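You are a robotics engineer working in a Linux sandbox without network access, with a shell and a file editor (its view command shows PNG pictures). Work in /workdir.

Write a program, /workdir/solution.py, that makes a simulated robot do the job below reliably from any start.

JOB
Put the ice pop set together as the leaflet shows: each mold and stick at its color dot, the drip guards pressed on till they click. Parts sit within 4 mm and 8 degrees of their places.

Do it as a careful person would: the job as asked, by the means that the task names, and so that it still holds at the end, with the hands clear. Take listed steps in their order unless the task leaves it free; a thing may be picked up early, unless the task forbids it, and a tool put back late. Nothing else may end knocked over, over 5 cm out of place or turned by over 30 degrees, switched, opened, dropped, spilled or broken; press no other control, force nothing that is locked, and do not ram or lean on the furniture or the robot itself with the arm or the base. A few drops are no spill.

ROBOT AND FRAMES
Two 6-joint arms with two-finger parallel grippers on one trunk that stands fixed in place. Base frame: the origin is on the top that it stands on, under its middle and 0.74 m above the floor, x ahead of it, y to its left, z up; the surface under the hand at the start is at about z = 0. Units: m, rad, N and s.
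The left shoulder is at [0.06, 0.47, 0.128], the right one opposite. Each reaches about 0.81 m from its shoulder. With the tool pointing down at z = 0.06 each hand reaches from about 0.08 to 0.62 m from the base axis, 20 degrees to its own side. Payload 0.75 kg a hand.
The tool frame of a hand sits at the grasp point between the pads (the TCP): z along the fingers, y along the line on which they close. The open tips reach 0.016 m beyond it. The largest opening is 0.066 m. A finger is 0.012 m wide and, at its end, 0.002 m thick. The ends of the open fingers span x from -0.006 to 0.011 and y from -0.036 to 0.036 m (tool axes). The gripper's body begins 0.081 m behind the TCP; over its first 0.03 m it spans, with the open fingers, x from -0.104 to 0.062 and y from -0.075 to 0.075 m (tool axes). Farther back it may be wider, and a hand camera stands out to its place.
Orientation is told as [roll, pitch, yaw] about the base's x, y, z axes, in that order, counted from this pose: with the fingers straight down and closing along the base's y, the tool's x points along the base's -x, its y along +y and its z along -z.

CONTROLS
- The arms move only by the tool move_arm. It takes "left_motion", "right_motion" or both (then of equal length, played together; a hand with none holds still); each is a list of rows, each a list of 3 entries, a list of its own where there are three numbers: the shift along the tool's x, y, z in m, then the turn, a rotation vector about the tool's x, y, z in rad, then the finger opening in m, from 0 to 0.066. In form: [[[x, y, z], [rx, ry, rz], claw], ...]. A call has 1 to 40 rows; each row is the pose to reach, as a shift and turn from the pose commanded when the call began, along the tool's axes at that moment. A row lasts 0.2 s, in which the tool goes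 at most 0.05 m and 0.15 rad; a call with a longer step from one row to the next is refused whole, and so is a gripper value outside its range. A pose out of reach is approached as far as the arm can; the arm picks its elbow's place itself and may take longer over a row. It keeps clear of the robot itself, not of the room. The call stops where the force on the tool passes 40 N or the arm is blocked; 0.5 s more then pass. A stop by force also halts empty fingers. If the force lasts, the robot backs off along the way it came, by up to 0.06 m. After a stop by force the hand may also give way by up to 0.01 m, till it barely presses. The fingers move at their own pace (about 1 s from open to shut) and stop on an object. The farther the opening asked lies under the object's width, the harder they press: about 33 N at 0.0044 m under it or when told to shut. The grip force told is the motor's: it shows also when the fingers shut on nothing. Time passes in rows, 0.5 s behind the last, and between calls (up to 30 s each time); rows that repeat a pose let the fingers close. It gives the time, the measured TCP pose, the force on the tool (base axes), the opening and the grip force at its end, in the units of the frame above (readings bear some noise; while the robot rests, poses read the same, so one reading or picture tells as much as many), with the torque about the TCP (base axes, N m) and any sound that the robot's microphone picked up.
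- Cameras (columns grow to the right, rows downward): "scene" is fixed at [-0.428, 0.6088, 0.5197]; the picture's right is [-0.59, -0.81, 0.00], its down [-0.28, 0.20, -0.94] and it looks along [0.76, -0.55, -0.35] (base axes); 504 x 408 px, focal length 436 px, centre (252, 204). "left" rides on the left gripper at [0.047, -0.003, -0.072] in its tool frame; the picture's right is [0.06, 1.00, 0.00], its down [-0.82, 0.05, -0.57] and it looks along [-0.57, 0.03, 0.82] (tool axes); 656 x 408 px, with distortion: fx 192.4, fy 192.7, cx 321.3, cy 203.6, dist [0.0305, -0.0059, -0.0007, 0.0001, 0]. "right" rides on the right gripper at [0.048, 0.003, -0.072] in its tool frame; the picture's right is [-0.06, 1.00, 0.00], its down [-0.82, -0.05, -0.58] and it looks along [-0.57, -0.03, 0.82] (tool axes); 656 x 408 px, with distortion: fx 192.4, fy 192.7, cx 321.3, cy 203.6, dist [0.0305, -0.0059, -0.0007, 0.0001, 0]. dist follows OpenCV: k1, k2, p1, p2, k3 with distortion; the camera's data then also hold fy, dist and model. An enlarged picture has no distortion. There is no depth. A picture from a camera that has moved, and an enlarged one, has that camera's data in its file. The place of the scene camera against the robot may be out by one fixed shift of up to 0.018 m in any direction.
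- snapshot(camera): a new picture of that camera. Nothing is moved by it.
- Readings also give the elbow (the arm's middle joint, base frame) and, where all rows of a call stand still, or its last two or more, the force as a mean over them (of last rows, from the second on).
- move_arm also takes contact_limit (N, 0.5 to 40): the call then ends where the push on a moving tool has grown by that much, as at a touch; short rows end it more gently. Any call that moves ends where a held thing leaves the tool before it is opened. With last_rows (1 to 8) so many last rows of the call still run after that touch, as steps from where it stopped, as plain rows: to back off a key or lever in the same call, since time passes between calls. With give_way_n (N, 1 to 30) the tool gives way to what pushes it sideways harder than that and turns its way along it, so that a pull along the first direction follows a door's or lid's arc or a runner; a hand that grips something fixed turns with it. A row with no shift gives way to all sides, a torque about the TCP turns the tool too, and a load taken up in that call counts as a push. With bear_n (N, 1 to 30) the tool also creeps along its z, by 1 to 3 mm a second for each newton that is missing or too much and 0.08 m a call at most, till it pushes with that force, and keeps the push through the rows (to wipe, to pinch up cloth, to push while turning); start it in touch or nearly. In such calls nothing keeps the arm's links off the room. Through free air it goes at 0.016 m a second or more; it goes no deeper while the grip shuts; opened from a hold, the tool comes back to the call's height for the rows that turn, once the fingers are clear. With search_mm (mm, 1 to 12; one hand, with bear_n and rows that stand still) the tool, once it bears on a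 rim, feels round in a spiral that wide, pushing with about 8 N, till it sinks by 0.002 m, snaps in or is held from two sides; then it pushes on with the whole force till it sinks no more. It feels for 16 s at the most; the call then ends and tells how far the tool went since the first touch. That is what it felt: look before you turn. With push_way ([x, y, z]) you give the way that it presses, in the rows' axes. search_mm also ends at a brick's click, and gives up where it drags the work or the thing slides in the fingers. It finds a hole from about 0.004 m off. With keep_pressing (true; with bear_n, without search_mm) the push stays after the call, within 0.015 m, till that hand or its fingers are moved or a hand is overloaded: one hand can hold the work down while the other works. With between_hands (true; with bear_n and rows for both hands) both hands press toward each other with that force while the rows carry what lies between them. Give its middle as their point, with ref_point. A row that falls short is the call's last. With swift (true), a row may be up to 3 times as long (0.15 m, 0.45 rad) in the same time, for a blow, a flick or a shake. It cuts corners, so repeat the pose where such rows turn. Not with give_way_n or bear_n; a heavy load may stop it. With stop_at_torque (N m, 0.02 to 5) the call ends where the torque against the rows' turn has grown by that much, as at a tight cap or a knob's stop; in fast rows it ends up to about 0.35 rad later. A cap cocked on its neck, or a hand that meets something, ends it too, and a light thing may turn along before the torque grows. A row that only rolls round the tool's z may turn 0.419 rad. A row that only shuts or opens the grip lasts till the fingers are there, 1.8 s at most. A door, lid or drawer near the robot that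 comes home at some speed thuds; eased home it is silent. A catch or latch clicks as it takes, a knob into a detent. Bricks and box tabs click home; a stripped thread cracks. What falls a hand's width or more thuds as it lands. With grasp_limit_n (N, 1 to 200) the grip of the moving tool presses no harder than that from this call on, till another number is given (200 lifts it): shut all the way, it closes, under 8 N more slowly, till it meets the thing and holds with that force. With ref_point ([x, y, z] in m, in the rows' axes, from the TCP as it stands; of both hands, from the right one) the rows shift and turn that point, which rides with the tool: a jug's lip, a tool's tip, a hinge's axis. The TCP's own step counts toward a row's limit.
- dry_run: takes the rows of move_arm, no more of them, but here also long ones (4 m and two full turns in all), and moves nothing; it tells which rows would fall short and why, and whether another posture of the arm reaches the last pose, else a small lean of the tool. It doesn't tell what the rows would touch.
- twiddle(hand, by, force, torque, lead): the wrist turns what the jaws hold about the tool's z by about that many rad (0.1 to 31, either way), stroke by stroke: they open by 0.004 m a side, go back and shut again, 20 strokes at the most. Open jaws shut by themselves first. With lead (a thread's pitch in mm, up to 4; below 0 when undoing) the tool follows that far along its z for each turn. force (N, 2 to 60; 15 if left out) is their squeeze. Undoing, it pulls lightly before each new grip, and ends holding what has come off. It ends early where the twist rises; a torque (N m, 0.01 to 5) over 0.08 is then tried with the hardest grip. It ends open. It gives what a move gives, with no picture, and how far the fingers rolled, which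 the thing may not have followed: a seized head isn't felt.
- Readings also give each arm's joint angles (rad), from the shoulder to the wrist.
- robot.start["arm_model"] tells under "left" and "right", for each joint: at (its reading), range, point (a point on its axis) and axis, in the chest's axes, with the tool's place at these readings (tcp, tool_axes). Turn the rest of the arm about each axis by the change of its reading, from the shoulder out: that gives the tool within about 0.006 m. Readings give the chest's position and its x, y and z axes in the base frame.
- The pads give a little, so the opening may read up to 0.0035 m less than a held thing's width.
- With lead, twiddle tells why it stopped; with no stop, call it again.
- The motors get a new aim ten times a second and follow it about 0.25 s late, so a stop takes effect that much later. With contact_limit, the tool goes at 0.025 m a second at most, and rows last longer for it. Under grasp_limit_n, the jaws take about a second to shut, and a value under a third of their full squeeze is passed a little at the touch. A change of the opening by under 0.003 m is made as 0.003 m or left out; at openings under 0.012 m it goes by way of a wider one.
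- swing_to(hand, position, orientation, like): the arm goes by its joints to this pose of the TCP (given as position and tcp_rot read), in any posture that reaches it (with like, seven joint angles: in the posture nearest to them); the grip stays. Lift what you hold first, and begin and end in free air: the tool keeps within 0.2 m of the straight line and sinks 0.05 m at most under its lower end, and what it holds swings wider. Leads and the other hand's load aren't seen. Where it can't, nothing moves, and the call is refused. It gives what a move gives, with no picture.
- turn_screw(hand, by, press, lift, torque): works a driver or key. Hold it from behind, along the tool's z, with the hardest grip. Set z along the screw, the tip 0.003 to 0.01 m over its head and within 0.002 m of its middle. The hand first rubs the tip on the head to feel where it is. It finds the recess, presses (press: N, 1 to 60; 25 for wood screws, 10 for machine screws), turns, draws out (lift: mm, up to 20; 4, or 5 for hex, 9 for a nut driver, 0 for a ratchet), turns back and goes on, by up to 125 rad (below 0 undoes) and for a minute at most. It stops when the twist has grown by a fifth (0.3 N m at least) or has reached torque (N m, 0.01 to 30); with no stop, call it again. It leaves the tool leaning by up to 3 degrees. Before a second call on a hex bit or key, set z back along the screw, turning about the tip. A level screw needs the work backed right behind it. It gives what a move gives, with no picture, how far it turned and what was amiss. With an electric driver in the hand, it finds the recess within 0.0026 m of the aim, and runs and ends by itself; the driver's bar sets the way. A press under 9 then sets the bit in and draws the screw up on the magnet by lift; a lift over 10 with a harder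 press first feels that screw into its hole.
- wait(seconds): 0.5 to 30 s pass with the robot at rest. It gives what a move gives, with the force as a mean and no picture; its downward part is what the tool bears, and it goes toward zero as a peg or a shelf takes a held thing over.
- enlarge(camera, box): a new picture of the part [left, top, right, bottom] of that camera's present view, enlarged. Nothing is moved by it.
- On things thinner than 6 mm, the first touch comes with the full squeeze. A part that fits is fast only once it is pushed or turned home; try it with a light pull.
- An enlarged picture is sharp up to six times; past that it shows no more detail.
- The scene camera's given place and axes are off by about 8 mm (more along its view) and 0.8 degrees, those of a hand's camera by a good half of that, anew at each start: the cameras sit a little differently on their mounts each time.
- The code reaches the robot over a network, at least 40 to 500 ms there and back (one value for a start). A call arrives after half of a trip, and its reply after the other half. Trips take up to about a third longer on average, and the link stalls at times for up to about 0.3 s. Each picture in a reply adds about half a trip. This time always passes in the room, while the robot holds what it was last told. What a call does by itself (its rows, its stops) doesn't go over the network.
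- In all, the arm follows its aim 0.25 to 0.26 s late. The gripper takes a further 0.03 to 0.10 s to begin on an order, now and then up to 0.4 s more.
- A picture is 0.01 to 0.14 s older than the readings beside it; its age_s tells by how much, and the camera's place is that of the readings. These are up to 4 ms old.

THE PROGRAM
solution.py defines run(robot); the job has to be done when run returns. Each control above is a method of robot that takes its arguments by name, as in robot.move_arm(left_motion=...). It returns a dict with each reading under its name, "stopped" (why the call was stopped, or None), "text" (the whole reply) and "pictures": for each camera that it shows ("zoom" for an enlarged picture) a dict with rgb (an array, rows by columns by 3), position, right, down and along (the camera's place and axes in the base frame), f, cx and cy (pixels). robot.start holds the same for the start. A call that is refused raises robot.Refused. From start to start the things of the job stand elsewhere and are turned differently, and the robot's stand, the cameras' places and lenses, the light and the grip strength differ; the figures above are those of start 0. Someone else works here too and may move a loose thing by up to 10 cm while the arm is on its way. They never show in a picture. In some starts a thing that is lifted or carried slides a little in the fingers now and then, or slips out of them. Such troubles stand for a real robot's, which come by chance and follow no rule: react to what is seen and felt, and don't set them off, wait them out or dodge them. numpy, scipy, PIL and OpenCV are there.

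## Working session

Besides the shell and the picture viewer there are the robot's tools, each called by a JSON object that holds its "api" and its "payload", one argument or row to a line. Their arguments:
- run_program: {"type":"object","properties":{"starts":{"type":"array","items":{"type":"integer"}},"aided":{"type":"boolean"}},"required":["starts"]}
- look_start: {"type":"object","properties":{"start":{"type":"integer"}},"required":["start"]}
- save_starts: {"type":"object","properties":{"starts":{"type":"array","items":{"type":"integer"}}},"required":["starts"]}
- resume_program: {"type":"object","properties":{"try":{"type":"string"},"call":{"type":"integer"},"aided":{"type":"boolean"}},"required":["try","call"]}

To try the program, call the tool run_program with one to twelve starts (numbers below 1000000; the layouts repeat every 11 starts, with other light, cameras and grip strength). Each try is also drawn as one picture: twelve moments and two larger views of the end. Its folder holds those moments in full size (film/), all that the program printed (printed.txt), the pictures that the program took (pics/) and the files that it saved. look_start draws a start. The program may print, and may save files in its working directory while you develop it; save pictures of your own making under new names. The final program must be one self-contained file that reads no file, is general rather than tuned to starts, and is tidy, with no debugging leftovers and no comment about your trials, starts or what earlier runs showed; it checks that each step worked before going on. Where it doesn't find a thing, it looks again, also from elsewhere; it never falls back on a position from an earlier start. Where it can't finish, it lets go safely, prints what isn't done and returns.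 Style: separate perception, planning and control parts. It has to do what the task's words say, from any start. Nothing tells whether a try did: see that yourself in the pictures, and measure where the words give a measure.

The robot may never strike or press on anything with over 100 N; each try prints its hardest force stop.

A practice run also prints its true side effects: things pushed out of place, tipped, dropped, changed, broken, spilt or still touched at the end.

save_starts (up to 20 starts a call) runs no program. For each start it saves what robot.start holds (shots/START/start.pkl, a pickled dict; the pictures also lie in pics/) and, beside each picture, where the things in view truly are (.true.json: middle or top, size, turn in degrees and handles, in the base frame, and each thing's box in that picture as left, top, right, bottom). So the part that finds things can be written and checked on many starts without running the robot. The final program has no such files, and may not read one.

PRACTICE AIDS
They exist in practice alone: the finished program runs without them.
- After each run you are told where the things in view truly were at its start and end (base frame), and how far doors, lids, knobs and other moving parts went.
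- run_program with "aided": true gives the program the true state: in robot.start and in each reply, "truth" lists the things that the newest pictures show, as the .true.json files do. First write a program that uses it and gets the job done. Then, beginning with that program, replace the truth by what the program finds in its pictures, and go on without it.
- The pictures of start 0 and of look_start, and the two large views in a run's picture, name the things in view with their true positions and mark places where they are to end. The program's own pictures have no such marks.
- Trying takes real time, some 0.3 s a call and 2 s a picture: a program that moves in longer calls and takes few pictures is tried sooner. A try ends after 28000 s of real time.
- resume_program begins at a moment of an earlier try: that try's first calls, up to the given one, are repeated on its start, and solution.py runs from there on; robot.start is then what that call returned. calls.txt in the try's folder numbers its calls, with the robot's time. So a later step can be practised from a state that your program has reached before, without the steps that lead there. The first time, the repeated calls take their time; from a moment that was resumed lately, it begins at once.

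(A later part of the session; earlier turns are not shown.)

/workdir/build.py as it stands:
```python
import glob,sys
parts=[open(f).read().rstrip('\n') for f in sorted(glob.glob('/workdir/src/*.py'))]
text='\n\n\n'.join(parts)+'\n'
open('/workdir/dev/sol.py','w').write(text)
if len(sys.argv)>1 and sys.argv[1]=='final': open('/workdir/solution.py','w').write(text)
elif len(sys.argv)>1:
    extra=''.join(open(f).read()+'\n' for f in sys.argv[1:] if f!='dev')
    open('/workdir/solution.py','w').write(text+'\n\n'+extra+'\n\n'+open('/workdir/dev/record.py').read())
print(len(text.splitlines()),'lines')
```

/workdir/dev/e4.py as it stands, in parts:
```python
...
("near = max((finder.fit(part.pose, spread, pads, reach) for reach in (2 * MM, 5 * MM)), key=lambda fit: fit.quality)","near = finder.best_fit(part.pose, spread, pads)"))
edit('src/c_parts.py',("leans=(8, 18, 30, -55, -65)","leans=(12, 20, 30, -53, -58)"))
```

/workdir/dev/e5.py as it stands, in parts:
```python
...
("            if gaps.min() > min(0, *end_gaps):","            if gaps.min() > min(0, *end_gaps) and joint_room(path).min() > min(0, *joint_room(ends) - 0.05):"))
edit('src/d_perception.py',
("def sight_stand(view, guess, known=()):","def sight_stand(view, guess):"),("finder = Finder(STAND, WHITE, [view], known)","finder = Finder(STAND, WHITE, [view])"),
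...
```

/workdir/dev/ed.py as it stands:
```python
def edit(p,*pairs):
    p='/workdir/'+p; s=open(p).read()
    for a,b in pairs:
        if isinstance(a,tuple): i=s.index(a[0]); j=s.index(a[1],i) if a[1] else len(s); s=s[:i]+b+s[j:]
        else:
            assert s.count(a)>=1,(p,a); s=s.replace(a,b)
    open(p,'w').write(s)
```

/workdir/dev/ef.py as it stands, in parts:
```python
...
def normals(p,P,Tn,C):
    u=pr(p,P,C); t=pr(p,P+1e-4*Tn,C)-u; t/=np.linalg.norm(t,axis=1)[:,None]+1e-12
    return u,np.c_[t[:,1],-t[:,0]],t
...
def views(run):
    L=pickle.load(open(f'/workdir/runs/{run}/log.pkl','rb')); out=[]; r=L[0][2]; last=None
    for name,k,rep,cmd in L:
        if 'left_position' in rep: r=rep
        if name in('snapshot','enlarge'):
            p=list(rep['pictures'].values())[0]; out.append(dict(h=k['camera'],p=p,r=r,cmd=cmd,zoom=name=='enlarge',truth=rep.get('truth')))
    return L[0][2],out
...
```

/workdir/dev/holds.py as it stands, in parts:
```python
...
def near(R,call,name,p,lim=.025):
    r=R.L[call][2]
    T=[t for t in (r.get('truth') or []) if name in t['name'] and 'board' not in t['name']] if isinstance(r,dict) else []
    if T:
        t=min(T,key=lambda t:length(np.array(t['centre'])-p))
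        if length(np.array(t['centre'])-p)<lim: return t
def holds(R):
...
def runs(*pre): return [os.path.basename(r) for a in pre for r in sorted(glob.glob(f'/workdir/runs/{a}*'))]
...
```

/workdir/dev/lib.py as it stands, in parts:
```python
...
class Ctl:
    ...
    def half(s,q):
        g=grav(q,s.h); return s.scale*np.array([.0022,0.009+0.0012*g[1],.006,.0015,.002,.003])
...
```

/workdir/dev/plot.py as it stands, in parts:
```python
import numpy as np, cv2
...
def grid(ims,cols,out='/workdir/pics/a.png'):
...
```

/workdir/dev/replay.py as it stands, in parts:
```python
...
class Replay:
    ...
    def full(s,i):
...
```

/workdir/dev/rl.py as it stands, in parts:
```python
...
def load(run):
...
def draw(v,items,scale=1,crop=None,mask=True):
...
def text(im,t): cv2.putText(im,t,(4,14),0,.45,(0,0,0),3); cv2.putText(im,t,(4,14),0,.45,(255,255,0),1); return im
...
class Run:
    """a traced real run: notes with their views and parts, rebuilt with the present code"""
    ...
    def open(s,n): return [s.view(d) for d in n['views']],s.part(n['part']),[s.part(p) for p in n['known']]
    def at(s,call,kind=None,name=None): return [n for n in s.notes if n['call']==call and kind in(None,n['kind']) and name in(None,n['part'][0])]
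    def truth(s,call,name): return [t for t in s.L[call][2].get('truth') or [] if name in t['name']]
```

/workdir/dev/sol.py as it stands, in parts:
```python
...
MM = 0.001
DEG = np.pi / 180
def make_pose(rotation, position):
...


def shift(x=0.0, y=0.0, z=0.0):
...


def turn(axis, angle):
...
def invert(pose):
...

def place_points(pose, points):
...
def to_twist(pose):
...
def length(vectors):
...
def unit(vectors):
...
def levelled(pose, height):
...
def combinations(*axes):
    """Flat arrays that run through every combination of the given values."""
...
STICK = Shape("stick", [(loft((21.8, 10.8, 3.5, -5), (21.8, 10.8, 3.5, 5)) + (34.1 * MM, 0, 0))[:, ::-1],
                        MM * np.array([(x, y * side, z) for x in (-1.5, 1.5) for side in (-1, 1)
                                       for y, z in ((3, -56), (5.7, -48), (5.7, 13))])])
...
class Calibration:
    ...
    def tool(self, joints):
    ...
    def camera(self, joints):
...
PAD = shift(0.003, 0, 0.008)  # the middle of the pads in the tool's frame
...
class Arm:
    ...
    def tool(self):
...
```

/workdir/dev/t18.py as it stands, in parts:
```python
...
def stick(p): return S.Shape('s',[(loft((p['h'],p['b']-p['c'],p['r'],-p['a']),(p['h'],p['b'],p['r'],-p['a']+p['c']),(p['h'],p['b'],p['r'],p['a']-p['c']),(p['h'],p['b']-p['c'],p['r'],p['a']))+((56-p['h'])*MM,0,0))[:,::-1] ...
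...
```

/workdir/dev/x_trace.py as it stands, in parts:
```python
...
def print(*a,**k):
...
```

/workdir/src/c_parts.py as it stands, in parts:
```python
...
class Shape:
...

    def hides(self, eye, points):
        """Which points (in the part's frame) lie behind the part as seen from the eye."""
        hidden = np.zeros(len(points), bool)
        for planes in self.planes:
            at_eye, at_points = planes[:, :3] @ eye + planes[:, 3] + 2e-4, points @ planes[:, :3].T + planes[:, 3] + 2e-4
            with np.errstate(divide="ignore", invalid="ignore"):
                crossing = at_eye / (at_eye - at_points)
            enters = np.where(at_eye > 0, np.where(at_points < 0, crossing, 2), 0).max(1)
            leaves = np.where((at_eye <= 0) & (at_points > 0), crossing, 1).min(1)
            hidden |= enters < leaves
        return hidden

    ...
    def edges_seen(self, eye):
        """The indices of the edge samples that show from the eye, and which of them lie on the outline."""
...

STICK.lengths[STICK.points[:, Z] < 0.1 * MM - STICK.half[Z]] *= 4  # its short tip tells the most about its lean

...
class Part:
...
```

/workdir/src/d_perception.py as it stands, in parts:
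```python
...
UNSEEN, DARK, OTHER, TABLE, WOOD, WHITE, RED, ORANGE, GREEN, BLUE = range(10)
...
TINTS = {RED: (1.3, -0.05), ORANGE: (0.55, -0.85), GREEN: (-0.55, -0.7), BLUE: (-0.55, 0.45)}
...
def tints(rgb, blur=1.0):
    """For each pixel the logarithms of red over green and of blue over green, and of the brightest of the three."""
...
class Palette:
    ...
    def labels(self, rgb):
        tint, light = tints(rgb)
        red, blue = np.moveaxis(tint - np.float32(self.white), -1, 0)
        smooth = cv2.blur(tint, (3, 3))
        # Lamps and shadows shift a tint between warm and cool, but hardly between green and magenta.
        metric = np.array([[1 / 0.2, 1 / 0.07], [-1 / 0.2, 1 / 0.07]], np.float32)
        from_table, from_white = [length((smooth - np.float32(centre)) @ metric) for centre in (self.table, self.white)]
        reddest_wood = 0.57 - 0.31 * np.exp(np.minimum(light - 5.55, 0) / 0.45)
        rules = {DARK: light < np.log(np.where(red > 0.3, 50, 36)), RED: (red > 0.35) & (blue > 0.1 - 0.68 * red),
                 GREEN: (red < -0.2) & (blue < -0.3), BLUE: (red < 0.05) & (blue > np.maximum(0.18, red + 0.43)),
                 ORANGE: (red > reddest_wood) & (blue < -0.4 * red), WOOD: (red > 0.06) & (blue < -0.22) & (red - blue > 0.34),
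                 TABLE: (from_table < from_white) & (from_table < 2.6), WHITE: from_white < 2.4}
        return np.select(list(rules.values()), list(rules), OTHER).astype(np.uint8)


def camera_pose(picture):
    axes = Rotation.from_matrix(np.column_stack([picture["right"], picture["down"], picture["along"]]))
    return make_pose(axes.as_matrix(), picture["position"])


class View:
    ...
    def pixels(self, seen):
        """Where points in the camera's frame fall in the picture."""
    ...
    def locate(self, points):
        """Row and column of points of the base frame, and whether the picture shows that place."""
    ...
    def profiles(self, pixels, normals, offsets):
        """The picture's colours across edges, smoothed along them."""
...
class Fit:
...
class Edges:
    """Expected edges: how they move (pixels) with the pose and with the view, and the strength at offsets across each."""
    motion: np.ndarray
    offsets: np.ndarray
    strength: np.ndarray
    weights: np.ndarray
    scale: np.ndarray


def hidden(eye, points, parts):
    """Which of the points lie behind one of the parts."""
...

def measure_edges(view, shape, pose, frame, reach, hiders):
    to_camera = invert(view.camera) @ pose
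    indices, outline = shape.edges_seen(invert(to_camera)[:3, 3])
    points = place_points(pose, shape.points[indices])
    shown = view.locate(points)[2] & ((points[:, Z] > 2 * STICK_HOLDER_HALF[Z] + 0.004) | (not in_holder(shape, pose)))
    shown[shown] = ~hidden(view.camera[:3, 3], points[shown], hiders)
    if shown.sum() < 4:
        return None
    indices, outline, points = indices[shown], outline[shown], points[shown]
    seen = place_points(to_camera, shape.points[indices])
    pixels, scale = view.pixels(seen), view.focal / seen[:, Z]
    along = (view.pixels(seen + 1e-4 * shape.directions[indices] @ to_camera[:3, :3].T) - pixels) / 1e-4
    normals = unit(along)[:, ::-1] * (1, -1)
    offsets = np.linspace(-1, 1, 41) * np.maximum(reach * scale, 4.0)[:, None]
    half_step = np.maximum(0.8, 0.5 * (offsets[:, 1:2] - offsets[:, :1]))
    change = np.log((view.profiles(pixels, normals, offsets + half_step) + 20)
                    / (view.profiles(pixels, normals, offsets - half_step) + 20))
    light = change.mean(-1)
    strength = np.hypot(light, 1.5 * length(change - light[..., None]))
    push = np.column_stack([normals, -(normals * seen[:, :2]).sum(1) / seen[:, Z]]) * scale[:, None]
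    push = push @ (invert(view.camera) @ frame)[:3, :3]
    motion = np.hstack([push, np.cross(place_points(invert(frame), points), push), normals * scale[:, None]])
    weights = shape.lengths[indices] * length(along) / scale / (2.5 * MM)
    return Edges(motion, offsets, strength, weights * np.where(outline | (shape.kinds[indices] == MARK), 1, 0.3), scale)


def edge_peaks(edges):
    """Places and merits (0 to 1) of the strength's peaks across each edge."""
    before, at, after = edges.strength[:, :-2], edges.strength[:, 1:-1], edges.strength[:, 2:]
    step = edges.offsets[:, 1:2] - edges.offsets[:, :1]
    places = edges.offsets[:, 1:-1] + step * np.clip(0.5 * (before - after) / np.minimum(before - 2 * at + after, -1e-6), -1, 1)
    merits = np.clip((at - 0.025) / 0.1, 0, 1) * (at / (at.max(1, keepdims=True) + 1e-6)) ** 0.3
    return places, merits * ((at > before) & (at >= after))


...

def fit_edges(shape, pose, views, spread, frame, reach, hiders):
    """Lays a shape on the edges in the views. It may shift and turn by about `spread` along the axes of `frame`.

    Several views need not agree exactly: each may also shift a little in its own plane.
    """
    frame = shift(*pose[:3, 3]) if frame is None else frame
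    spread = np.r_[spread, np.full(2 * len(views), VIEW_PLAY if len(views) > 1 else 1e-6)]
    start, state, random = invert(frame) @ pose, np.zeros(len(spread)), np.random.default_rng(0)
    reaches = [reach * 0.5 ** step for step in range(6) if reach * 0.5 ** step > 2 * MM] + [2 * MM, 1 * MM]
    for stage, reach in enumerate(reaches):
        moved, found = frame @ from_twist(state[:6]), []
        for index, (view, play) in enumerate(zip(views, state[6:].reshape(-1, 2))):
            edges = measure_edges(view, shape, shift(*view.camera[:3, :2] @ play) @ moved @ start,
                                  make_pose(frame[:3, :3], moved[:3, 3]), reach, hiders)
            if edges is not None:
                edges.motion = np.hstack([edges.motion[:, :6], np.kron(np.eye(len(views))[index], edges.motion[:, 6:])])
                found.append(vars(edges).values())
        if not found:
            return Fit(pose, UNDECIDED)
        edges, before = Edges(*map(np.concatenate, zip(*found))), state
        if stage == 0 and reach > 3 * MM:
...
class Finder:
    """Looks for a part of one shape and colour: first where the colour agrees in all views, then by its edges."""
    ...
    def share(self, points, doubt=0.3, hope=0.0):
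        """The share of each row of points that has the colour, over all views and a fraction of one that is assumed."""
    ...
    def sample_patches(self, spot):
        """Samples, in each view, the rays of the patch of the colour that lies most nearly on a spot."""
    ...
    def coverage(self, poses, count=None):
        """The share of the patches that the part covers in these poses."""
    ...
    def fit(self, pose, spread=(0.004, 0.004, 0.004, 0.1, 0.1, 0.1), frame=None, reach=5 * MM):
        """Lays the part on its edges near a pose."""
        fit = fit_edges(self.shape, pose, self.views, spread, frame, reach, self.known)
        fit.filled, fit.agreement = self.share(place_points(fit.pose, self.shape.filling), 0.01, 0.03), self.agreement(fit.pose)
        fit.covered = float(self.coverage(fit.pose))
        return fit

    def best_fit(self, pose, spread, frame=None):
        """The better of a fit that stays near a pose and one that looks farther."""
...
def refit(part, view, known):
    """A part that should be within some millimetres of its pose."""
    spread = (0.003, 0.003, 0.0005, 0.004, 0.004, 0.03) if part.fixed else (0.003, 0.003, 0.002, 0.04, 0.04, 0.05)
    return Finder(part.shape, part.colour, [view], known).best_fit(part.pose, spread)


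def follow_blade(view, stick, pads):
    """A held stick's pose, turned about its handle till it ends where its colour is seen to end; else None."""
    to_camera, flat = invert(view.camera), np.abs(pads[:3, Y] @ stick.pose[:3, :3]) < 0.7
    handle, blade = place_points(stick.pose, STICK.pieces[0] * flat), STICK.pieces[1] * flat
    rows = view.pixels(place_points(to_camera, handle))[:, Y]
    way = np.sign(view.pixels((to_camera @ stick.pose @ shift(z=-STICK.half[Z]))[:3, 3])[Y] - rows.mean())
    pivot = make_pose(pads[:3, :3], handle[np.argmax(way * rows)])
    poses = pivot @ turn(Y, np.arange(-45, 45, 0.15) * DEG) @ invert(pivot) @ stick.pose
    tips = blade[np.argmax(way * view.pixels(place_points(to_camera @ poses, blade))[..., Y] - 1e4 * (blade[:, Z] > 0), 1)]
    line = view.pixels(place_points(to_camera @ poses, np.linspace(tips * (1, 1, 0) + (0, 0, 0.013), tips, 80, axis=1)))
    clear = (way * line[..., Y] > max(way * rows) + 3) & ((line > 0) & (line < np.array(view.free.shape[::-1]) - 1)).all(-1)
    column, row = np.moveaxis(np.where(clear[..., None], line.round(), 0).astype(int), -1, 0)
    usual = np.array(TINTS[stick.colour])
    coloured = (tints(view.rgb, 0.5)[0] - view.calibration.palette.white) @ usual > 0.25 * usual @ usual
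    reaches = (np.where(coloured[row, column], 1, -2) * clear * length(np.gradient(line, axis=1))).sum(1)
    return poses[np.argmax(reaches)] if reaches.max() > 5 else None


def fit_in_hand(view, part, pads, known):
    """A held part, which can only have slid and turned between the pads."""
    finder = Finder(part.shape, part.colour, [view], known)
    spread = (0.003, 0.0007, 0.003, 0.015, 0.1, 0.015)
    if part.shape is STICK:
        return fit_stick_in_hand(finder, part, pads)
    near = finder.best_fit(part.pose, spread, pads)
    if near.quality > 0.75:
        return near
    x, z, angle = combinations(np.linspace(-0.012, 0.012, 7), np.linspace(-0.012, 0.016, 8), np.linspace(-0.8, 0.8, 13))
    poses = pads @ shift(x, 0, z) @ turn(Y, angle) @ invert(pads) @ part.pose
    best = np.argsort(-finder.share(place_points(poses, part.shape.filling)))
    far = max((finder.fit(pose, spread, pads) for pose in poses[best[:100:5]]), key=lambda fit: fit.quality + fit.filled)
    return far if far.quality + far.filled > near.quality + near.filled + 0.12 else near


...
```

```bash
cd /workdir; grep -n "" runs/022_start1/trace.txt | sed -n '/#100 /,/#134 /p' | cut -c1-130 | head -24; echo; sed -n '/#227 /,/#258 /p' runs/023_start10/trace.txt | cut -c1-130 | head; cd dev;  python v.py 022_start1 0.6 full 2 109:hand 112:hand 023_start10/235:hand 238:hand
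```

```text
 561 #227   refit blue mold q0.91 f0.97 a0.73 n100 d 2.6 -0.3 -1.9 deg -0.1 -1.6 0.4 
 577 #235   in hand q0.66 f0.54 a0.28 n77 d 23.2 -0.5 9.6 deg -0.8 -53.9 0.4 
 584 #238   in hand q0.85 f0.89 a0.49 n101 d 5.8 -0.5 -4.2 deg 0.0 -4.4 0.0 
 594 #245   in hand q0.86 f0.89 a0.48 n102 d -0.3 0.1 0.6 deg 0.1 -0.2 0.3 
 596 #247   in hand q0.84 f0.89 a0.48 n99 d 1.0 -0.4 0.2 deg -0.1 -1.6 -0.2 
 600 #250   refit blue mold q0.47 f0.48 a0.33 n63 d 0.1 -3.6 -0.6 deg 0.6 0.2 -1.4 
Trouble: the blue mold is not where it was.
 607 #254 identify blue mold at 151 -11 44: 148 -10 45 tilt 0 q0.80 f0.94 a0.75 c0.97 n215 views 2 (3.0s)
 607 #254 plan blue mold slot 3 right w28 grasp-tilt 0 cost 0.5  
 623 #257   refit blue mold q0.88 f0.77 a0.39 n106 d -0.3 -1.0 -1.7 deg -1.6 0.6 -0.1 
```

View /workdir/pics/a.png

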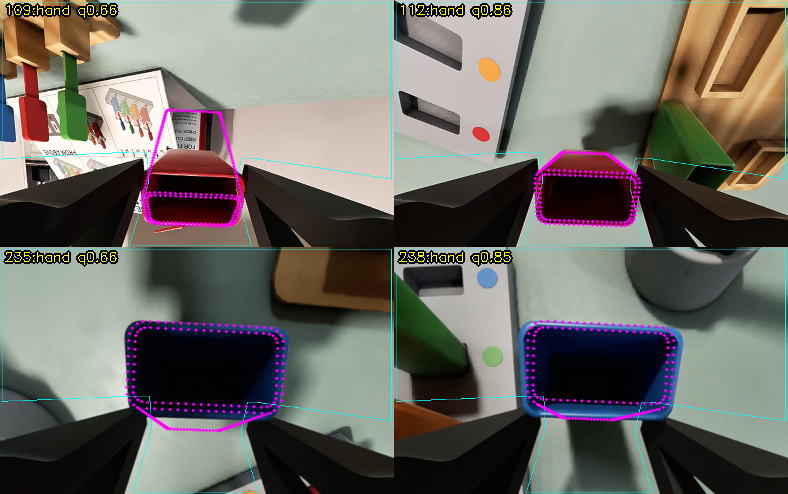

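```bash
cd /workdir/dev; export OMP_NUM_THREADS=1 OPENBLAS_NUM_THREADS=1; python v.py 023_start11 1.0 c 4 460:hand 570:hand 023_start16/420:hand 022_start0/558:hand
```

```text
(no output)
```

View /workdir/pics/a.png

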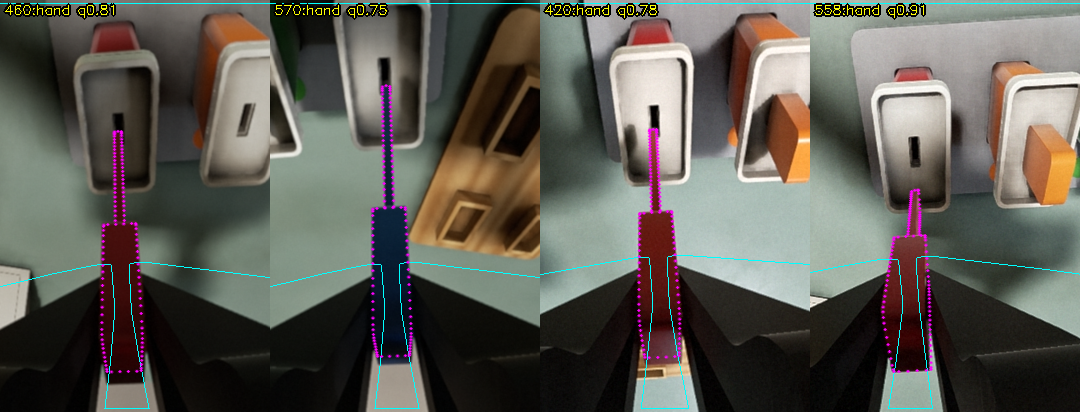

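```bash
cd /workdir/dev; export OMP_NUM_THREADS=1 OPENBLAS_NUM_THREADS=1; cat > t53.py <<'E'
from holds import *
from plot import grid
import cv2
ims=[]
for run,call in (('023_start11',460),('023_start11',570),('023_start16',420),('022_start0',558)):
    R=rl.Run(run); n=R.at(call,'hand')[0]; (v,),part,known=R.open(n)
    h=[h for h in holds(R) if any(m is n for m in h['looks'])][0]; T0=v.calibration.tool(h['joints']); P=v.calibration.tool(v.joints)@invert(T0)@h['refit']['pose']
    v.rgb=(255*(v.rgb/255.)**.5).astype(np.uint8)
    ims.append(rl.draw(v,[(STICK,P)],2.0)[380:816,570:770]); ims.append(cv2.resize(v.rgb,None,fx=2,fy=2)[380:816,570:770])
grid(ims,8,'/workdir/pics/a.png')
E
python t53.py
```

```text
(no output)
```

View /workdir/pics/a.png

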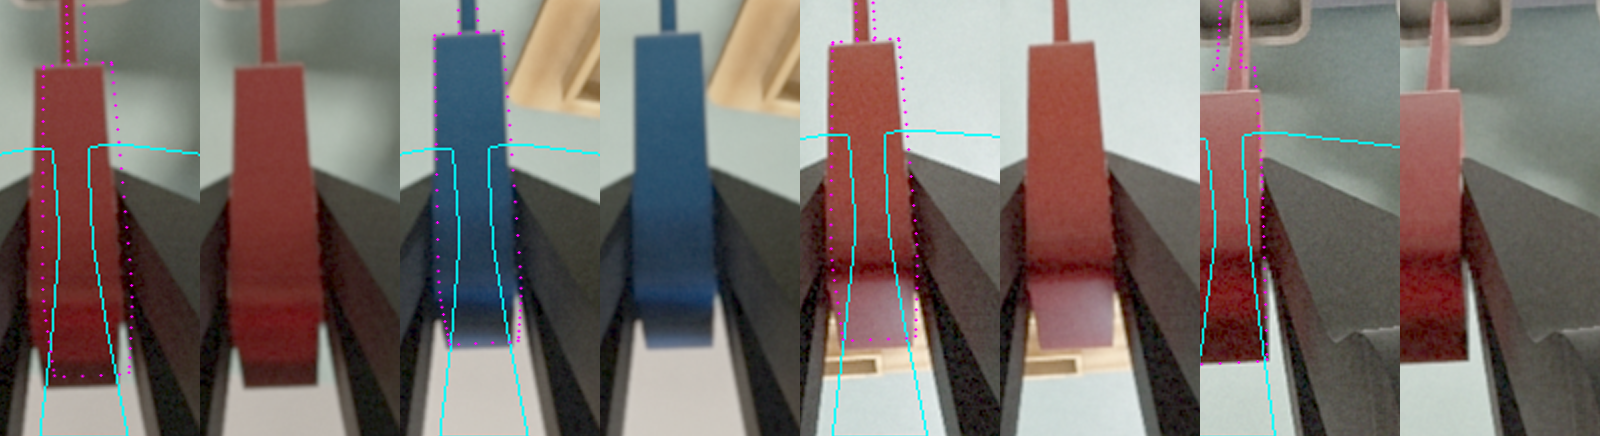

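```bash
cd /workdir/dev; export OMP_NUM_THREADS=1 OPENBLAS_NUM_THREADS=1; cp -r ../src ../src_023; cat trace_hooks.py | cut -c1-260; cat > e6.py <<'E'
from ed import edit
edit('src/c_parts.py',
('STICK.lengths[STICK.points[:, Z] < 0.1 * MM - STICK.half[Z]] *= 4  # its short tip tells the most about its lean',
 'STICK.lengths[np.abs(STICK.directions[:, X]) > 0.99] *= 3  # its short edges tell the most about its place and lean'),
('''    def hides(self, eye, points):''','''    def settled(self, pose):
        """The pose turned onto a face on which the part can rest, if it is within some degrees of that; else None."""
        ups = -self.main_planes[0][:, :3].astype(float)
        up = pose[:3, :3] @ ups[np.argmax(ups @ pose[Z, :3])]
        if up[Z] < np.cos(5 * DEG):
            return None
        return make_pose(Rotation.align_vectors([[0, 0, 1]], [up])[0].as_matrix() @ pose[:3, :3], pose[:3, 3])

    def hides(self, eye, points):'''))
edit('src/d_perception.py',
('''        return np.select(list(rules.values()), list(rules), OTHER).astype(np.uint8)
''','''        return np.select(list(rules.values()), list(rules), OTHER).astype(np.uint8)

    def purity(self, rgb, colour):
        """How much of a colour these pixels have: about 1 on a part of that colour, about 0 on grey."""
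        logs, usual = np.log(rgb + np.float32(8)), np.array(TINTS[colour])
        return (logs[..., ::2] - logs[..., 1:2] - self.white) @ usual / (usual @ usual)
'''),
('''    strength: np.ndarray
    weights''','''    strength: np.ndarray
    fitting: np.ndarray  # how well the colour inside suits the part
    weights'''),
('def measure_edges(view, shape, pose, frame, reach, hiders):','def measure_edges(view, shape, colour, pose, frame, reach, hiders):'),
(('''    change = np.log((view.profiles(pixels, normals, offsets + half_step)''','''    light = change.mean(-1)'''),
'''    outer, inner = view.profiles(pixels, normals, offsets + half_step), view.profiles(pixels, normals, offsets - half_step)
    change, fitting = np.log((outer + 20) / (inner + 20)), np.ones_like(offsets)
    if colour in TINTS:
        inside, outside = [view.calibration.palette.purity(side[outline], colour) for side in (inner, outer)]
        fitting[outline] = np.clip(5 * inside - 0.2, 0.02, 1) * np.clip(0.6 + 8 * (inside - outside), 0.2, 1)
'''),
('''    normals = unit(along)[:, ::-1] * (1, -1)
''','''    normals = unit(along)[:, ::-1] * (1, -1)
    outward = view.pixels(seen + 1e-4 * (shape.first + shape.second)[indices] @ to_camera[:3, :3].T) - pixels
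    normals[(normals * outward).sum(1) < 0] *= -1
'''),
('Edges(motion, offsets, strength, weights','Edges(motion, offsets, strength, fitting, weights'),
('''    return places, merits * ((at > before) & (at >= after))''','''    return places, merits * edges.fitting[:, 1:-1] * ((at > before) & (at >= after))'''),
('def fit_edges(shape, pose,','def fit_edges(shape, colour, pose,'),
('measure_edges(view, shape, shift(','measure_edges(view, shape, colour, shift('),
('fit_edges(self.shape, pose,','fit_edges(self.shape, self.colour, pose,'),
('''    usual = np.array(TINTS[stick.colour])
    coloured = (tints(view.rgb, 0.5)[0] - view.calibration.palette.white) @ usual > 0.25 * usual @ usual
    reaches = (np.where(coloured[row, column], 1, -2)''','''    coloured = view.calibration.palette.purity(cv2.GaussianBlur(view.rgb, (0, 0), 0.5)[row, column], stick.colour) > 0.25
    reaches = (np.where(coloured, 1, -2)'''),
('''    spread = (0.003, 0.003, 0.0005, 0.004, 0.004, 0.03) if part.fixed else (0.003, 0.003, 0.002, 0.04, 0.04, 0.05)
    return Finder(part.shape, part.colour, [view], known).best_fit(part.pose, spread)
''','''    finder, flat = Finder(part.shape, part.colour, [view], known), part.shape.settled(part.pose)
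    if part.fixed:
        return finder.best_fit(part.pose, (0.003, 0.003, 0.0005, 0.004, 0.004, 0.03))
    if flat is None or part.shape is STICK:
        return finder.best_fit(part.pose, (0.003, 0.003, 0.002, 0.04, 0.04, 0.05))
    return finder.best_fit(flat, (0.003, 0.003, 0.002, 1e-4, 1e-4, 0.05))
'''),
(('def fit_in_hand(',None),'''def foot_shows(view, part, known):
    """Whether a view shows the lower end of a part."""
    eye, shape = view.camera[:3, 3], part.shape
    indices = shape.edges_seen(place_points(invert(part.pose), eye[None])[0])[0]
    foot = place_points(part.pose, shape.points[indices[shape.points[indices, Z] < 0.5 * MM - shape.half[Z]]])
    return bool((view.locate(foot)[2] & ~hidden(eye, foot, known)).any())


def lay_in_hand(finder, pose, pads, turned):
    """Lays a held part on its edges. Unless it has turned, its lean between the pads changes only if its foot shows."""
    view, part = finder.views[0], Part(finder.shape, finder.colour, pose)
    foot = foot_shows(view, part, finder.known)
    if part.shape is not STICK or not foot:
        return finder.best_fit(pose, (0.002, 0.0007, 0.002, 0.015, 0.08 if turned else 0.02 if foot else 1e-4, 0.015), pads)
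    part.pose = finder.fit(pose, (0.001, 0.0007, 0.001, 0.015, 1e-4, 0.015), pads, 2 * MM).pose
    pose = follow_blade(view, part, pads)
    if pose is None:
        return Fit(part.pose)
    tip = (pose @ shift(z=-STICK.half[Z]))[:3, 3]
    x, _, z = (tip - view.camera[:3, 3]) @ pads[:3, :3]
    return finder.best_fit(pose, (0.0003, 0.0007, 0.001, 0.015, 0.02, 0.015), make_pose(pads[:3, :3], tip) @ turn(Y, np.arctan2(x, z)))


def fit_in_hand(view, part, pads, known):
    """A held part. It can only have slid or turned between the pads, and is taken to have done no more than shows."""
    def merit(fit):
        return fit.quality + 0.5 * (fit.filled + fit.covered)

    finder = Finder(part.shape, part.colour, [view], known)
    finder.sample_patches(pads[:3, 3])
    best, steps = lay_in_hand(finder, part.pose, pads, False), np.arange(-18, 19, 2) * MM
    for turned, angles in ((False, [0.0]), (True, np.arange(-96, 97, 6) * DEG)):
        if best.quality > 0.85 and best.covered > 0.92:
            break
        moves = np.column_stack(combinations(steps, steps, angles))
        poses = pads @ shift(moves[:, 0], 0, moves[:, 1]) @ turn(Y, moves[:, 2]) @ invert(pads) @ part.pose
        order, fits = np.argsort(-finder.share(place_points(poses, part.shape.filling)) - finder.coverage(poses, 60)), []
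        while len(order) and len(fits) < (8 if turned else 4):
            fits.append(lay_in_hand(finder, poses[order[0]], pads, turned))
            order = order[length((moves[order] - moves[order[0]]) * (1, 1, 0.03)) > 0.0045]
        if max(map(merit, fits)) > merit(best) + 0.06:
            best = max(fits, key=merit)
    return best
'''))
E
python e6.py; cd ..; python build.py; cd dev; cat > t54.py <<'E'
"""in-hand chain with the present code on the recorded looks: t54.py kind runs..."""
from holds import *
import sys,time
def gauge(R,n,T):
    "estimated and true stand near this look"
    st=[m for m in R.notes if m['kind']=='refit' and m['part'][0]=='stand' and m['call']<=n['call']]
    if not st or n['call']-st[-1]['call']>14 or st[-1]['n']<60 if st and 'n' in st[-1] else not st: return None
    for c in range(n['call'],0,-1):
        t=R.truth(c,'stand') if isinstance(R.L[c][2],dict) else []
        if t: return levelled(st[-1]['pose'],.009)[:3,3]-t[0]['centre']
def chain(R,h):
    (v,),part,known=R.open(h['refit']); f=refit(part,v,known); g=invert(f.pose)@v.calibration.tool(h['joints']); out=[]; last=h['grip']
    for n in h['looks']:
        if any(nm=='move_arm' and k.get(h['side']+'_motion',[[0,0,0]])[-1][2]>0 for nm,k,_ in R.L[h['grip']:n['call']]): break
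        (v,),part,known=R.open(n); T=v.calibration.tool(v.joints); part.pose=T@invert(g); t0=time.time()
        fit=fit_in_hand(v,part,T@PAD,known); d=to_twist(invert(T@PAD)@fit.pose@g@PAD); g=invert(fit.pose)@T
        out.append((n,v,part,known,fit,d,time.time()-t0))
    return f,out
if __name__=='__main__':
    rows=[]
    for run in runs(*sys.argv[2:]):
        R=rl.Run(run)
        for h in holds(R):
            if sys.argv[1] not in h['name']: continue
            f,out=chain(R,h)
            for i,(n,v,part,known,fit,d,dt) in enumerate(out):
                t=near(R,n['call'],h['name'],fit.pose[:3,3]); G=gauge(R,n,None)
                if t is None: continue
                G=np.full(3,np.nan) if G is None else G*(1,1,0); err=lambda P:np.r_[(P[:3,3]-t['centre']-G)[:2]*1000,(P[2,3]-t['centre'][2])*1000,np.degrees(np.arccos(P[2,2]))-t['tilt']]
                rows.append(dict(run=run,call=n['call'],i=i,lean=np.degrees(np.arcsin((invert(fit.pose)@n['pads'])[2,0])),w=v.opening,new=err(fit.pose),old=err(n['pose']),q=fit.quality,oq=n['q'],c=fit.covered,f=fit.filled,d=d,dt=dt,foot=foot_shows(v,part,known),pose=fit.pose,rq=f.quality,orq=h['refit']['q'],ins=len(known)>0))
    pickle.dump(rows,open('out/t54_%s%s.pkl'%(sys.argv[1][:4],sys.argv[2]),'wb'))
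E
cat > t55.py <<'E'
import pickle,sys,glob,numpy as np
rows=sum((pickle.load(open(f,'rb')) for f in glob.glob('out/t54_%s*.pkl'%sys.argv[1])),[]); f=lambda v:' '.join('%4.1f'%x for x in v)
for name,sel in (('foot',lambda r:r['foot'] and not r['ins']),('blind',lambda r:not r['foot'] and not r['ins']),('inserted',lambda r:r['ins'])):
    rs=[r for r in rows if sel(r)]
    if rs: print(name,len(rs),*['%s med %s p90 %s'%(k,f(np.nanmedian(np.abs([r[k] for r in rs]),0)),f(np.nanpercentile(np.abs([r[k] for r in rs]),90,axis=0))) for k in('old','new')],'q %.2f (%.2f) min %.2f c %.2f dt %.1f'%(np.mean([r['q'] for r in rs]),np.mean([r['oq'] for r in rs]),min(r['q'] for r in rs),np.median([r['c'] for r in rs]),np.mean([r['dt'] for r in rs])))
print('refit q',np.percentile([r['rq'] for r in rows],[0,5,50]).round(2),np.percentile([r['orq'] for r in rows],[0,5,50]).round(2))
k=0
for r in rows:
    if (abs(r['new'][2])>2 or abs(r['new'][3])>1.8 or r['q']<.68) and k<int(sys.argv[2]): k+=1; print(r['run'],r['call'],r['i'],'lean %.0f w%.0f foot %d ins %d'%(r['lean'],r['w']*1000,r['foot'],r['ins']),'new',f(r['new']),'old',f(r['old']),'d',f(r['d'][[0,2]]*1000),f(r['d'][4:5]*57.3),'q%.2f c%.2f f%.2f'%(r['q'],r['c'],r['f']))
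E
(python t54.py mold 022 023_start8 023_start9 &  python t54.py mold 023_start1 023_start6 023_start7; wait); python t55.py mold 30
```

```text
def install(S,clock):
    import numpy as np, time
    G=S if isinstance(S,dict) else vars(S)
    def wrap(owner,name,text):
        old=owner[name] if isinstance(owner,dict) else getattr(owner,name)
        def new(*a,**k):
            t=time.time(); r=old(*a,**k); m=text(r,*a,**k)
            if m: print('%4.0f'%clock()+(' #%d'%(len(G['REC'].log)-1) if 'REC' in G else ''),m,'(%.1fs)'%(time.time()-t) if time.time()-t>1.5 and name not in('calibrate','map_table','lower','press') else '',flush=True)
            return r
        if isinstance(owner,dict): owner[name]=new
        else: setattr(owner,name,new)
    mm=lambda v:' '.join('%.0f'%(1000*x) for x in v); mm1=lambda v:' '.join('%.1f'%(1000*x) for x in v)
    tilt=lambda p:np.degrees(np.arccos(np.clip(p[2,2],-1,1)))
    fq=lambda f:'q%.2f f%.2f a%.2f%s n%.0f'%(f.quality,f.filled,f.agreement,' c%.2f'%f.covered if f.covered else '',f.support)
    d=G['describe']
    wrap(G['Scout'],'map_table',lambda r,s:'mapped %d views'%len(s.views))
    wrap(G['Finder'],'identify',lambda r,s,sup,spot:'identify %s at %s: %s tilt %.0f %s views %d'%(d(s.shape,s.colour),mm(spot),mm(r.pose[:3,3]),tilt(r.pose),fq(r),len(s.views)))
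    wrap(G,'sight_stand',lambda r,*a,**k:'  stand '+fq(r))
    wrap(G,'calibrate',lambda r,c,s:len(s)%7==0 and '  misfits '+' '.join('%.1f'%x.misfit for x in s))
    wrap(G['Planner'],'next_transfer',lambda r,s,shape:r and 'plan %s slot %d %s w%.0f grasp-tilt %.0f cost %.1f %s'%(d(shape,r.part.colour),r.slot,r.side,r.width*1000,180-tilt(r.grasp),r.cost,'via '+mm(r.rest.pose[:3,3]) if r.rest else ''))
    def change(a,b): t=G['to_twist'](G['invert'](a)@b); return mm1(t[:3])+' deg '+' '.join('%.1f'%x for x in np.degrees(t[3:]))
    wrap(G,'fit_in_hand',lambda r,v,p,*a:'  in hand %s d %s'%(fq(r),change(p.pose,r.pose)))
    wrap(G,'refit',lambda r,p,*a,**k:'  refit %s %s d %s'%(d(p.shape,p.colour),fq(r),change(p.pose,r.pose)))
    wrap(G['Arm'],'press',lambda r,s,m:'  press %s %s force %s'%(s.side,r,s.read('wrist_force')))
    wrap(G['Arm'],'grip',lambda r,s,o:None)
    def pack(p): return (p.shape.name,p.colour,p.pose.copy(),p.slot)
    def vpack(v): c=v.calibration; return dict(call=v.call,side=c.side,joints=v.joints,opening=v.opening,errors=c.errors.copy(),table=c.palette.table,white=c.palette.white)
    def note(kind,r,views,part,known,**k):
        if 'REC' in G: G['REC'].notes.append(dict(kind=kind,pose=r.pose,q=r.quality,views=[vpack(v) for v in views],part=part,known=[pack(p) for p in known],call=len(G['REC'].log)-1,**k))
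    wrap(G['Arm'],'look',lambda r,*a,**k:setattr(r,'call',len(G['REC'].log)-1 if 'REC' in G else 0))
    wrap(G,'fit_in_hand',lambda r,v,p,pads,known,*a,**k:note('hand',r,[v],pack(p),known,pads=pads))
    wrap(G,'refit',lambda r,p,v,known,*a,**k:note('refit',r,[v],pack(p),known))
    wrap(G['Finder'],'identify',lambda r,s,sup,spot:note('identify',r,s.views,(s.shape.name,s.colour,G['shift'](*spot),None),s.known,sup=sup[G['length'](sup[:,:2]-spot[:2])<.08]))
2152 lines
foot 203 old med  0.5  0.5  0.6  0.5 p90  1.4  1.8  4.2  1.3 new med  0.5  0.6  0.6  0.5 p90  1.8  2.3  5.6  1.5 q 0.87 (0.88) min 0.70 c 1.00 dt 0.1
blind 125 old med  0.8  1.5  1.0  2.1 p90  5.4  3.4  3.2  8.2 new med  0.5  1.1  0.5  0.7 p90  4.1  6.2  4.1  5.8 q 0.91 (0.91) min 0.81 c 1.00 dt 0.0
inserted 95 old med  0.5  0.6  0.4  0.6 p90  2.1  1.8  2.2  1.6 new med  0.5  0.7  0.4  0.5 p90  2.1  2.4  4.1  1.5 q 0.89 (0.91) min 0.79 c 1.00 dt 0.1
refit q [0.68 0.72 0.84] [0.81 0.82 0.9 ]
022_start1 112 1 lean 11 w49 foot 1 ins 0 new  1.6  0.4 -3.8 -0.8 old  0.9  0.5 -0.9  1.1 d -0.2  0.5  0.0 q0.88 c0.97 f0.86
022_start1 115 2 lean 11 w49 foot 1 ins 0 new  0.0 -0.2 -5.1  1.0 old  1.1 -0.2 -0.7  0.2 d -0.3  0.8  0.0 q0.87 c0.97 f0.93
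022_start1 122 3 lean 10 w49 foot 1 ins 0 new -0.2  0.3 -4.8  0.7 old  0.8  0.3 -0.1 -1.8 d -0.2  0.2  0.1 q0.87 c0.90 f0.93
022_start1 124 4 lean 10 w49 foot 1 ins 1 new -0.5  0.2 -4.7  0.9 old  0.7  0.0 -0.1 -1.8 d  0.0 -0.0 -0.0 q0.88 c0.92 f0.93
022_start1 229 0 lean 89 w48 foot 0 ins 0 new -0.7  2.0 -4.8 -0.5 old -1.7  0.4 -0.4  0.4 d -1.5  5.6 -0.0 q0.90 c0.97 f0.96
022_start1 236 1 lean 89 w48 foot 0 ins 0 new -0.0  2.3 -4.5 -0.6 old -0.8  0.8 -0.5  0.2 d  0.0 -0.1 -0.0 q0.88 c0.97 f0.91
022_start1 238 2 lean 89 w48 foot 0 ins 1 new -1.1  2.1 -4.8 -0.9 old -1.9  0.6 -0.8 -0.0 d  0.1 -0.2 -0.0 q0.88 c0.97 f0.96
022_start2 194 1 lean 0 w26 foot 1 ins 0 new -0.1  0.1 -2.1  0.1 old -0.0  0.1 -2.1  0.1 d -0.0  0.4  0.1 q0.89 c1.00 f0.60
022_start5 148 4 lean -41 w26 foot 1 ins 0 new  0.6 -1.7 -2.1  0.2 old  0.8 -0.9 -1.1  0.4 d -0.4  0.5 -0.2 q0.83 c1.00 f0.97
022_start5 186 0 lean -32 w25 foot 1 ins 0 new -0.1  4.1 12.6  1.2 old -0.3  1.8 -0.9 -0.6 d -3.9 -13.8  2.9 q0.83 c1.00 f0.90
022_start5 191 1 lean -33 w25 foot 1 ins 0 new -0.1  4.8 11.8  1.4 old -0.5  1.9 -0.8 -0.7 d  0.6  1.0  0.7 q0.87 c1.00 f0.94
022_start5 196 2 lean -33 w25 foot 1 ins 0 new -0.5  4.2 10.7  1.5 old -0.8  1.6 -1.9 -0.9 d -0.2  0.1 -0.1 q0.83 c1.00 f0.92
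022_start5 201 3 lean -33 w25 foot 1 ins 0 new  0.1  4.8 10.4  1.9 old -0.3  1.8 -2.0 -0.9 d  0.2  0.2  0.4 q0.86 c1.00 f0.91
022_start5 204 4 lean -31 w25 foot 1 ins 1 new -0.4  1.3 12.1  0.2 old -0.4 -0.1 -1.7 -0.6 d -2.2 -0.4 -1.8 q0.88 c0.99 f0.94
023_start8 206 4 lean 17 w26 foot 0 ins 0 new -0.0 -3.3 -1.4 -4.2 old -0.1 -4.2 -0.8 -5.5 d  0.6  0.8 -0.0 q0.87 c1.00 f0.80
023_start8 213 5 lean 17 w26 foot 0 ins 0 new  0.1 -3.1 -1.4 -3.6 old -0.2 -2.6 -1.1 -2.9 d -0.1  0.1 -0.0 q0.88 c1.00 f0.80
023_start8 217 6 lean 17 w26 foot 0 ins 0 new -0.1 -2.9 -1.9 -3.5 old -0.3 -1.9 -1.5 -2.3 d  0.0 -0.0 -0.0 q0.88 c1.00 f0.79
023_start8 229 8 lean 17 w26 foot 0 ins 0 new  0.4 -4.1 -1.8 -4.5 old  0.3 -1.8 -0.8 -2.1 d  0.1  0.4 -0.0 q0.88 c1.00 f0.80
023_start8 236 9 lean 17 w26 foot 0 ins 0 new -0.7 -3.5 -2.0  0.9 old -0.8 -1.1 -1.0 -1.8 d -0.0  0.1 -0.0 q0.89 c1.00 f0.82
023_start8 241 10 lean 17 w26 foot 0 ins 0 new -1.0  5.5 -2.4 -1.0 old -0.8  2.2 -1.1 -2.7 d -0.1  1.0  0.0 q0.88 c1.00 f0.34
023_start8 248 11 lean 17 w26 foot 0 ins 0 new -0.5  5.6 -2.1  1.2 old -0.4  2.6 -0.9 -2.7 d  0.1 -0.1  0.0 q0.91 c0.99 f0.42
023_start8 250 12 lean 17 w26 foot 0 ins 1 new -0.5  4.9 -2.9  2.4 old -0.3  2.6 -1.9 -0.6 d -0.0  0.2  0.0 q0.89 c0.99 f0.42
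023_start8 288 4 lean 19 w26 foot 0 ins 0 new  0.2 -2.8 -2.8 -4.6 old  0.1 -7.0 -3.7 -9.7 d  0.9  1.3 -0.0 q0.87 c1.00 f0.80
023_start8 293 5 lean 19 w26 foot 0 ins 0 new  0.6 -3.7 -2.3 -5.4 old  0.4 -6.9 -3.8 -9.7 d -0.0  0.0 -0.0 q0.89 c1.00 f0.80
023_start8 299 6 lean 19 w26 foot 0 ins 0 new  0.0 -6.6 -4.1 -9.4 old -0.0 -9.0 -5.0 -12.7 d  0.7  1.1 -0.0 q0.86 c1.00 f0.79
023_start8 306 7 lean 19 w26 foot 0 ins 0 new  0.6 -6.2 -3.7 -9.6 old  0.5 -7.4 -4.4 -11.2 d -0.0  0.3 -0.0 q0.86 c1.00 f0.80
023_start8 310 8 lean 19 w26 foot 0 ins 0 new  0.1 -6.4 -3.9 -9.7 old  0.1 -7.9 -4.2 -10.0 d  0.0 -0.0 -0.0 q0.85 c1.00 f0.82
023_start8 315 9 lean 19 w26 foot 0 ins 0 new -0.8 -6.7 -3.9 -9.0 old -0.7 -6.9 -4.0 -9.3 d -0.0  0.1 -0.0 q0.86 c1.00 f0.84
023_start8 319 10 lean 19 w26 foot 0 ins 0 new -0.3  6.2 -4.3 -9.7 old -0.4  7.0 -4.6 -9.2 d -0.1  0.1  0.0 q0.85 c0.99 f0.42
023_start8 326 11 lean 19 w26 foot 0 ins 0 new -0.3  7.1 -3.8 -9.0 old -0.4  7.7 -4.0 -9.8 d -0.0  0.3 -0.0 q0.87 c1.00 f0.42
```

```bash
cd /workdir/dev; export OMP_NUM_THREADS=1 OPENBLAS_NUM_THREADS=1; cat > t56.py <<'E'
"""overlay of the present chain: t56.py kind scale RUN/call ..."""
from t54 import *
from plot import grid
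ims=[]; sc=float(sys.argv[2])
for a in sys.argv[3:]:
    R=rl.Run(a.split('/')[0]); call=int(a.split('/')[1])
    h=[h for h in holds(R) if any(n['call']==call for n in h['looks'])][0]
    for n,v,part,known,fit,d,dt in chain(R,h)[1]:
        if n['call']==call:
            F=Finder(part.shape,part.colour,[v],known); pads=v.calibration.tool(v.joints)@PAD; F.sample_patches(pads[:3,3]); h0=lay_in_hand(F,part.pose,pads,False)
            print(a,'H0 q%.2f f%.2f c%.2f n%.0f'%(h0.quality,h0.filled,h0.covered,h0.support),(to_twist(invert(pads)@h0.pose@invert(part.pose)@pads)*[1000,1000,1000,57,57,57]).round(1),'best q%.2f f%.2f c%.2f n%.0f'%(fit.quality,fit.filled,fit.covered,fit.support))
            v.rgb=(255*(v.rgb/255.)**.6).astype(np.uint8)
            for P in (h0.pose,fit.pose): ims.append(rl.text(rl.draw(v,[(part.shape,P)],sc)[:,int(200*sc):int(470*sc)],a))
grid(ims,6,'/workdir/pics/a.png')
E
python t56.py mold 1.0 022_start5/186 022_start1/229 022_start1/112
```

```text
022_start5/186 H0 q0.75 f0.93 c0.98 n64 [ 0.7  0.3 -0.6  0.9  0.4 -0. ] best q0.83 f0.90 c1.00 n46
022_start1/229 H0 q0.82 f0.96 c1.00 n80 [-0.3 -0.3  1.   0.2  0.   0.6] best q0.90 f0.96 c0.97 n91
022_start1/112 H0 q0.88 f0.86 c0.97 n99 [-0.2 -0.   0.5 -0.   0.  -0. ] best q0.88 f0.86 c0.97 n99
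```

View /workdir/pics/a.png

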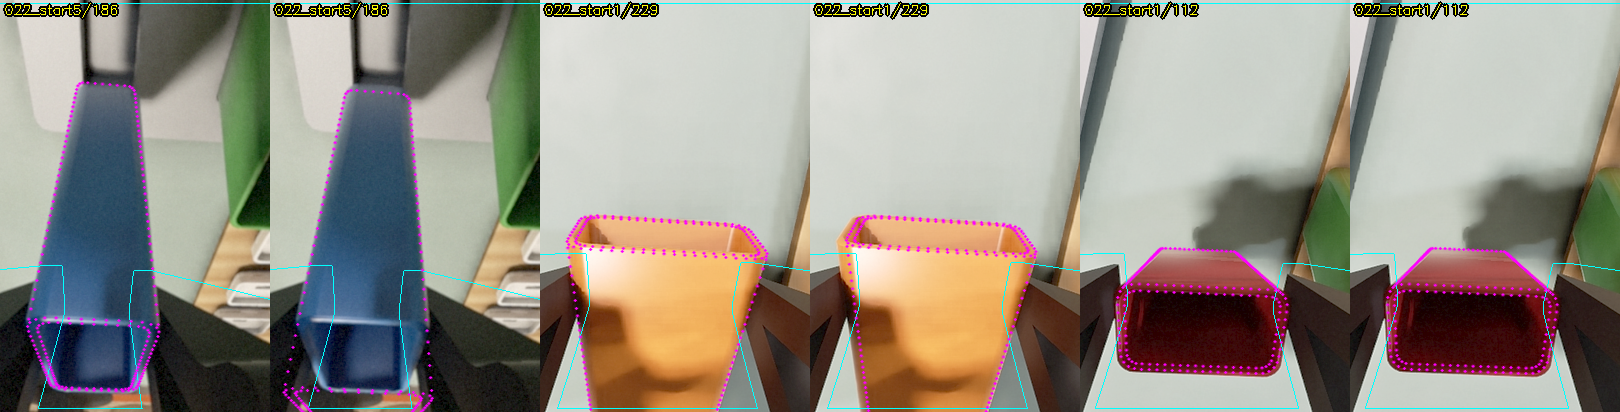

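```bash
cd /workdir/dev; export OMP_NUM_THREADS=1 OPENBLAS_NUM_THREADS=1; cat > t57.py <<'E'
import pickle,glob,numpy as np
rows=sum((pickle.load(open(f,'rb')) for f in glob.glob('out/t54_mold*.pkl')),[])
r0=[r for r in rows if r['foot'] and r['i']==0 and abs(r['d'][2])<.003]
for lo,hi in ((-70,-55),(-55,-35),(-35,-8),(-8,8)): print(lo,hi,np.sort([round(r['d'][4]*57.3,1) for r in r0 if lo<r['lean']<hi]))
print([(r['run'][-2:],r['call'],r['i'],round(r['d'][4]*57.3,1)) for r in rows if -20<r['lean']<-10 and abs(r['d'][4])>.015])
E
python t57.py; cat > t58.py <<'E'
from holds import *
from plot import grid
import sys
ims=[]
for a in sys.argv[1:]:
    R=rl.Run(a.split('/')[0]); n=R.at(int(a.split('/')[1]),'hand')[0]; (v,),part,known=R.open(n)
    u,w=v.pixels((invert(v.camera)@n['pose']@shift(z=-.0445))[:3,3]).astype(int); w=max(w,75)
    ims.append(rl.text(cv2.resize(v.rgb[w-75:w+45,u-45:u+45],None,fx=2.5,fy=2.5,interpolation=cv2.INTER_CUBIC),a[4:]))
grid(ims,7,'/workdir/pics/a.png')
E
grep -n -B3 -A1 "does not go in\|not in line" ../runs/023_start13/trace.txt | grep "in hand" | head -5 | cut -c1-100;  grep -B3 -A1 "does not go in\|not in line" ../runs/023_start15/trace.txt | grep "in hand" | tail -12| head -5 | cut -c1-100; python t58.py 023_start13/163 023_start13/169 023_start8/345 023_start8/351 023_start15/430 023_start15/436 022_start0/131 2>&1 | tail -1
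```

```text
-70 -55 [-0.7  0.7  0.7]
-55 -35 [-0.5 -0.1 -0.   0.1  0.9  0.9  1.   1.1  1.2]
-35 -8 [-0.2 -0.   0.1  0.1  0.4  0.7  0.7]
-8 8 [-1.1  0.   0.1  0.1  0.1  0.1  0.2  0.2  0.2  0.2  0.2  0.3  0.3  0.3
  0.3  0.3  0.3  0.3  0.3  0.3  0.3  0.3  0.3  0.3  0.3  0.3  0.3  0.3
  0.3  0.4  0.4  0.4  0.4  0.4  0.4  0.5  0.5  0.7  0.7]
[('10', 166, 0, np.float64(1.3)), ('13', 163, 0, np.float64(0.9))]
61- 325 #106   in hand q0.86 f0.92 a0.64 n69 d 0.0 0.6 0.9 deg -0.2 0.3 0.1 
63- 337 #113   in hand q0.86 f0.94 a0.66 n69 d 0.0 0.1 -0.1 deg 0.0 -0.1 0.1 
65- 343 #117   in hand q0.85 f0.95 a0.67 n68 d 0.0 -0.1 0.1 deg -0.0 0.1 -0.1 
79- 430 #163   in hand q0.76 f0.95 a0.70 n57 d 0.7 -1.8 1.5 deg -2.5 -1.4 -0.3 
81- 440 #169   in hand q0.73 f0.94 a0.68 n55 d -0.8 1.6 1.7 deg 2.3 1.3 -0.1 
 879 #391   in hand q0.80 f0.78 a0.37 n27 d -0.1 -1.0 -0.2 deg 0.4 -0.1 0.3 
 956 #430   in hand q0.85 f0.93 a0.66 n45 d -0.0 0.1 1.7 deg 0.1 0.2 0.1 
 967 #437   in hand q0.88 f0.91 a0.64 n48 d 0.1 1.5 -0.0 deg 1.4 -0.0 -0.3 
 972 #441   in hand q0.79 f0.91 a0.64 n43 d 0.1 -0.2 -0.1 deg -0.0 0.0 -0.0 
 979 #446   in hand q0.82 f0.89 a0.63 n62 d 0.0 0.6 -2.6 deg 2.7 0.0 0.2 
IndexError: list index out of range
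```

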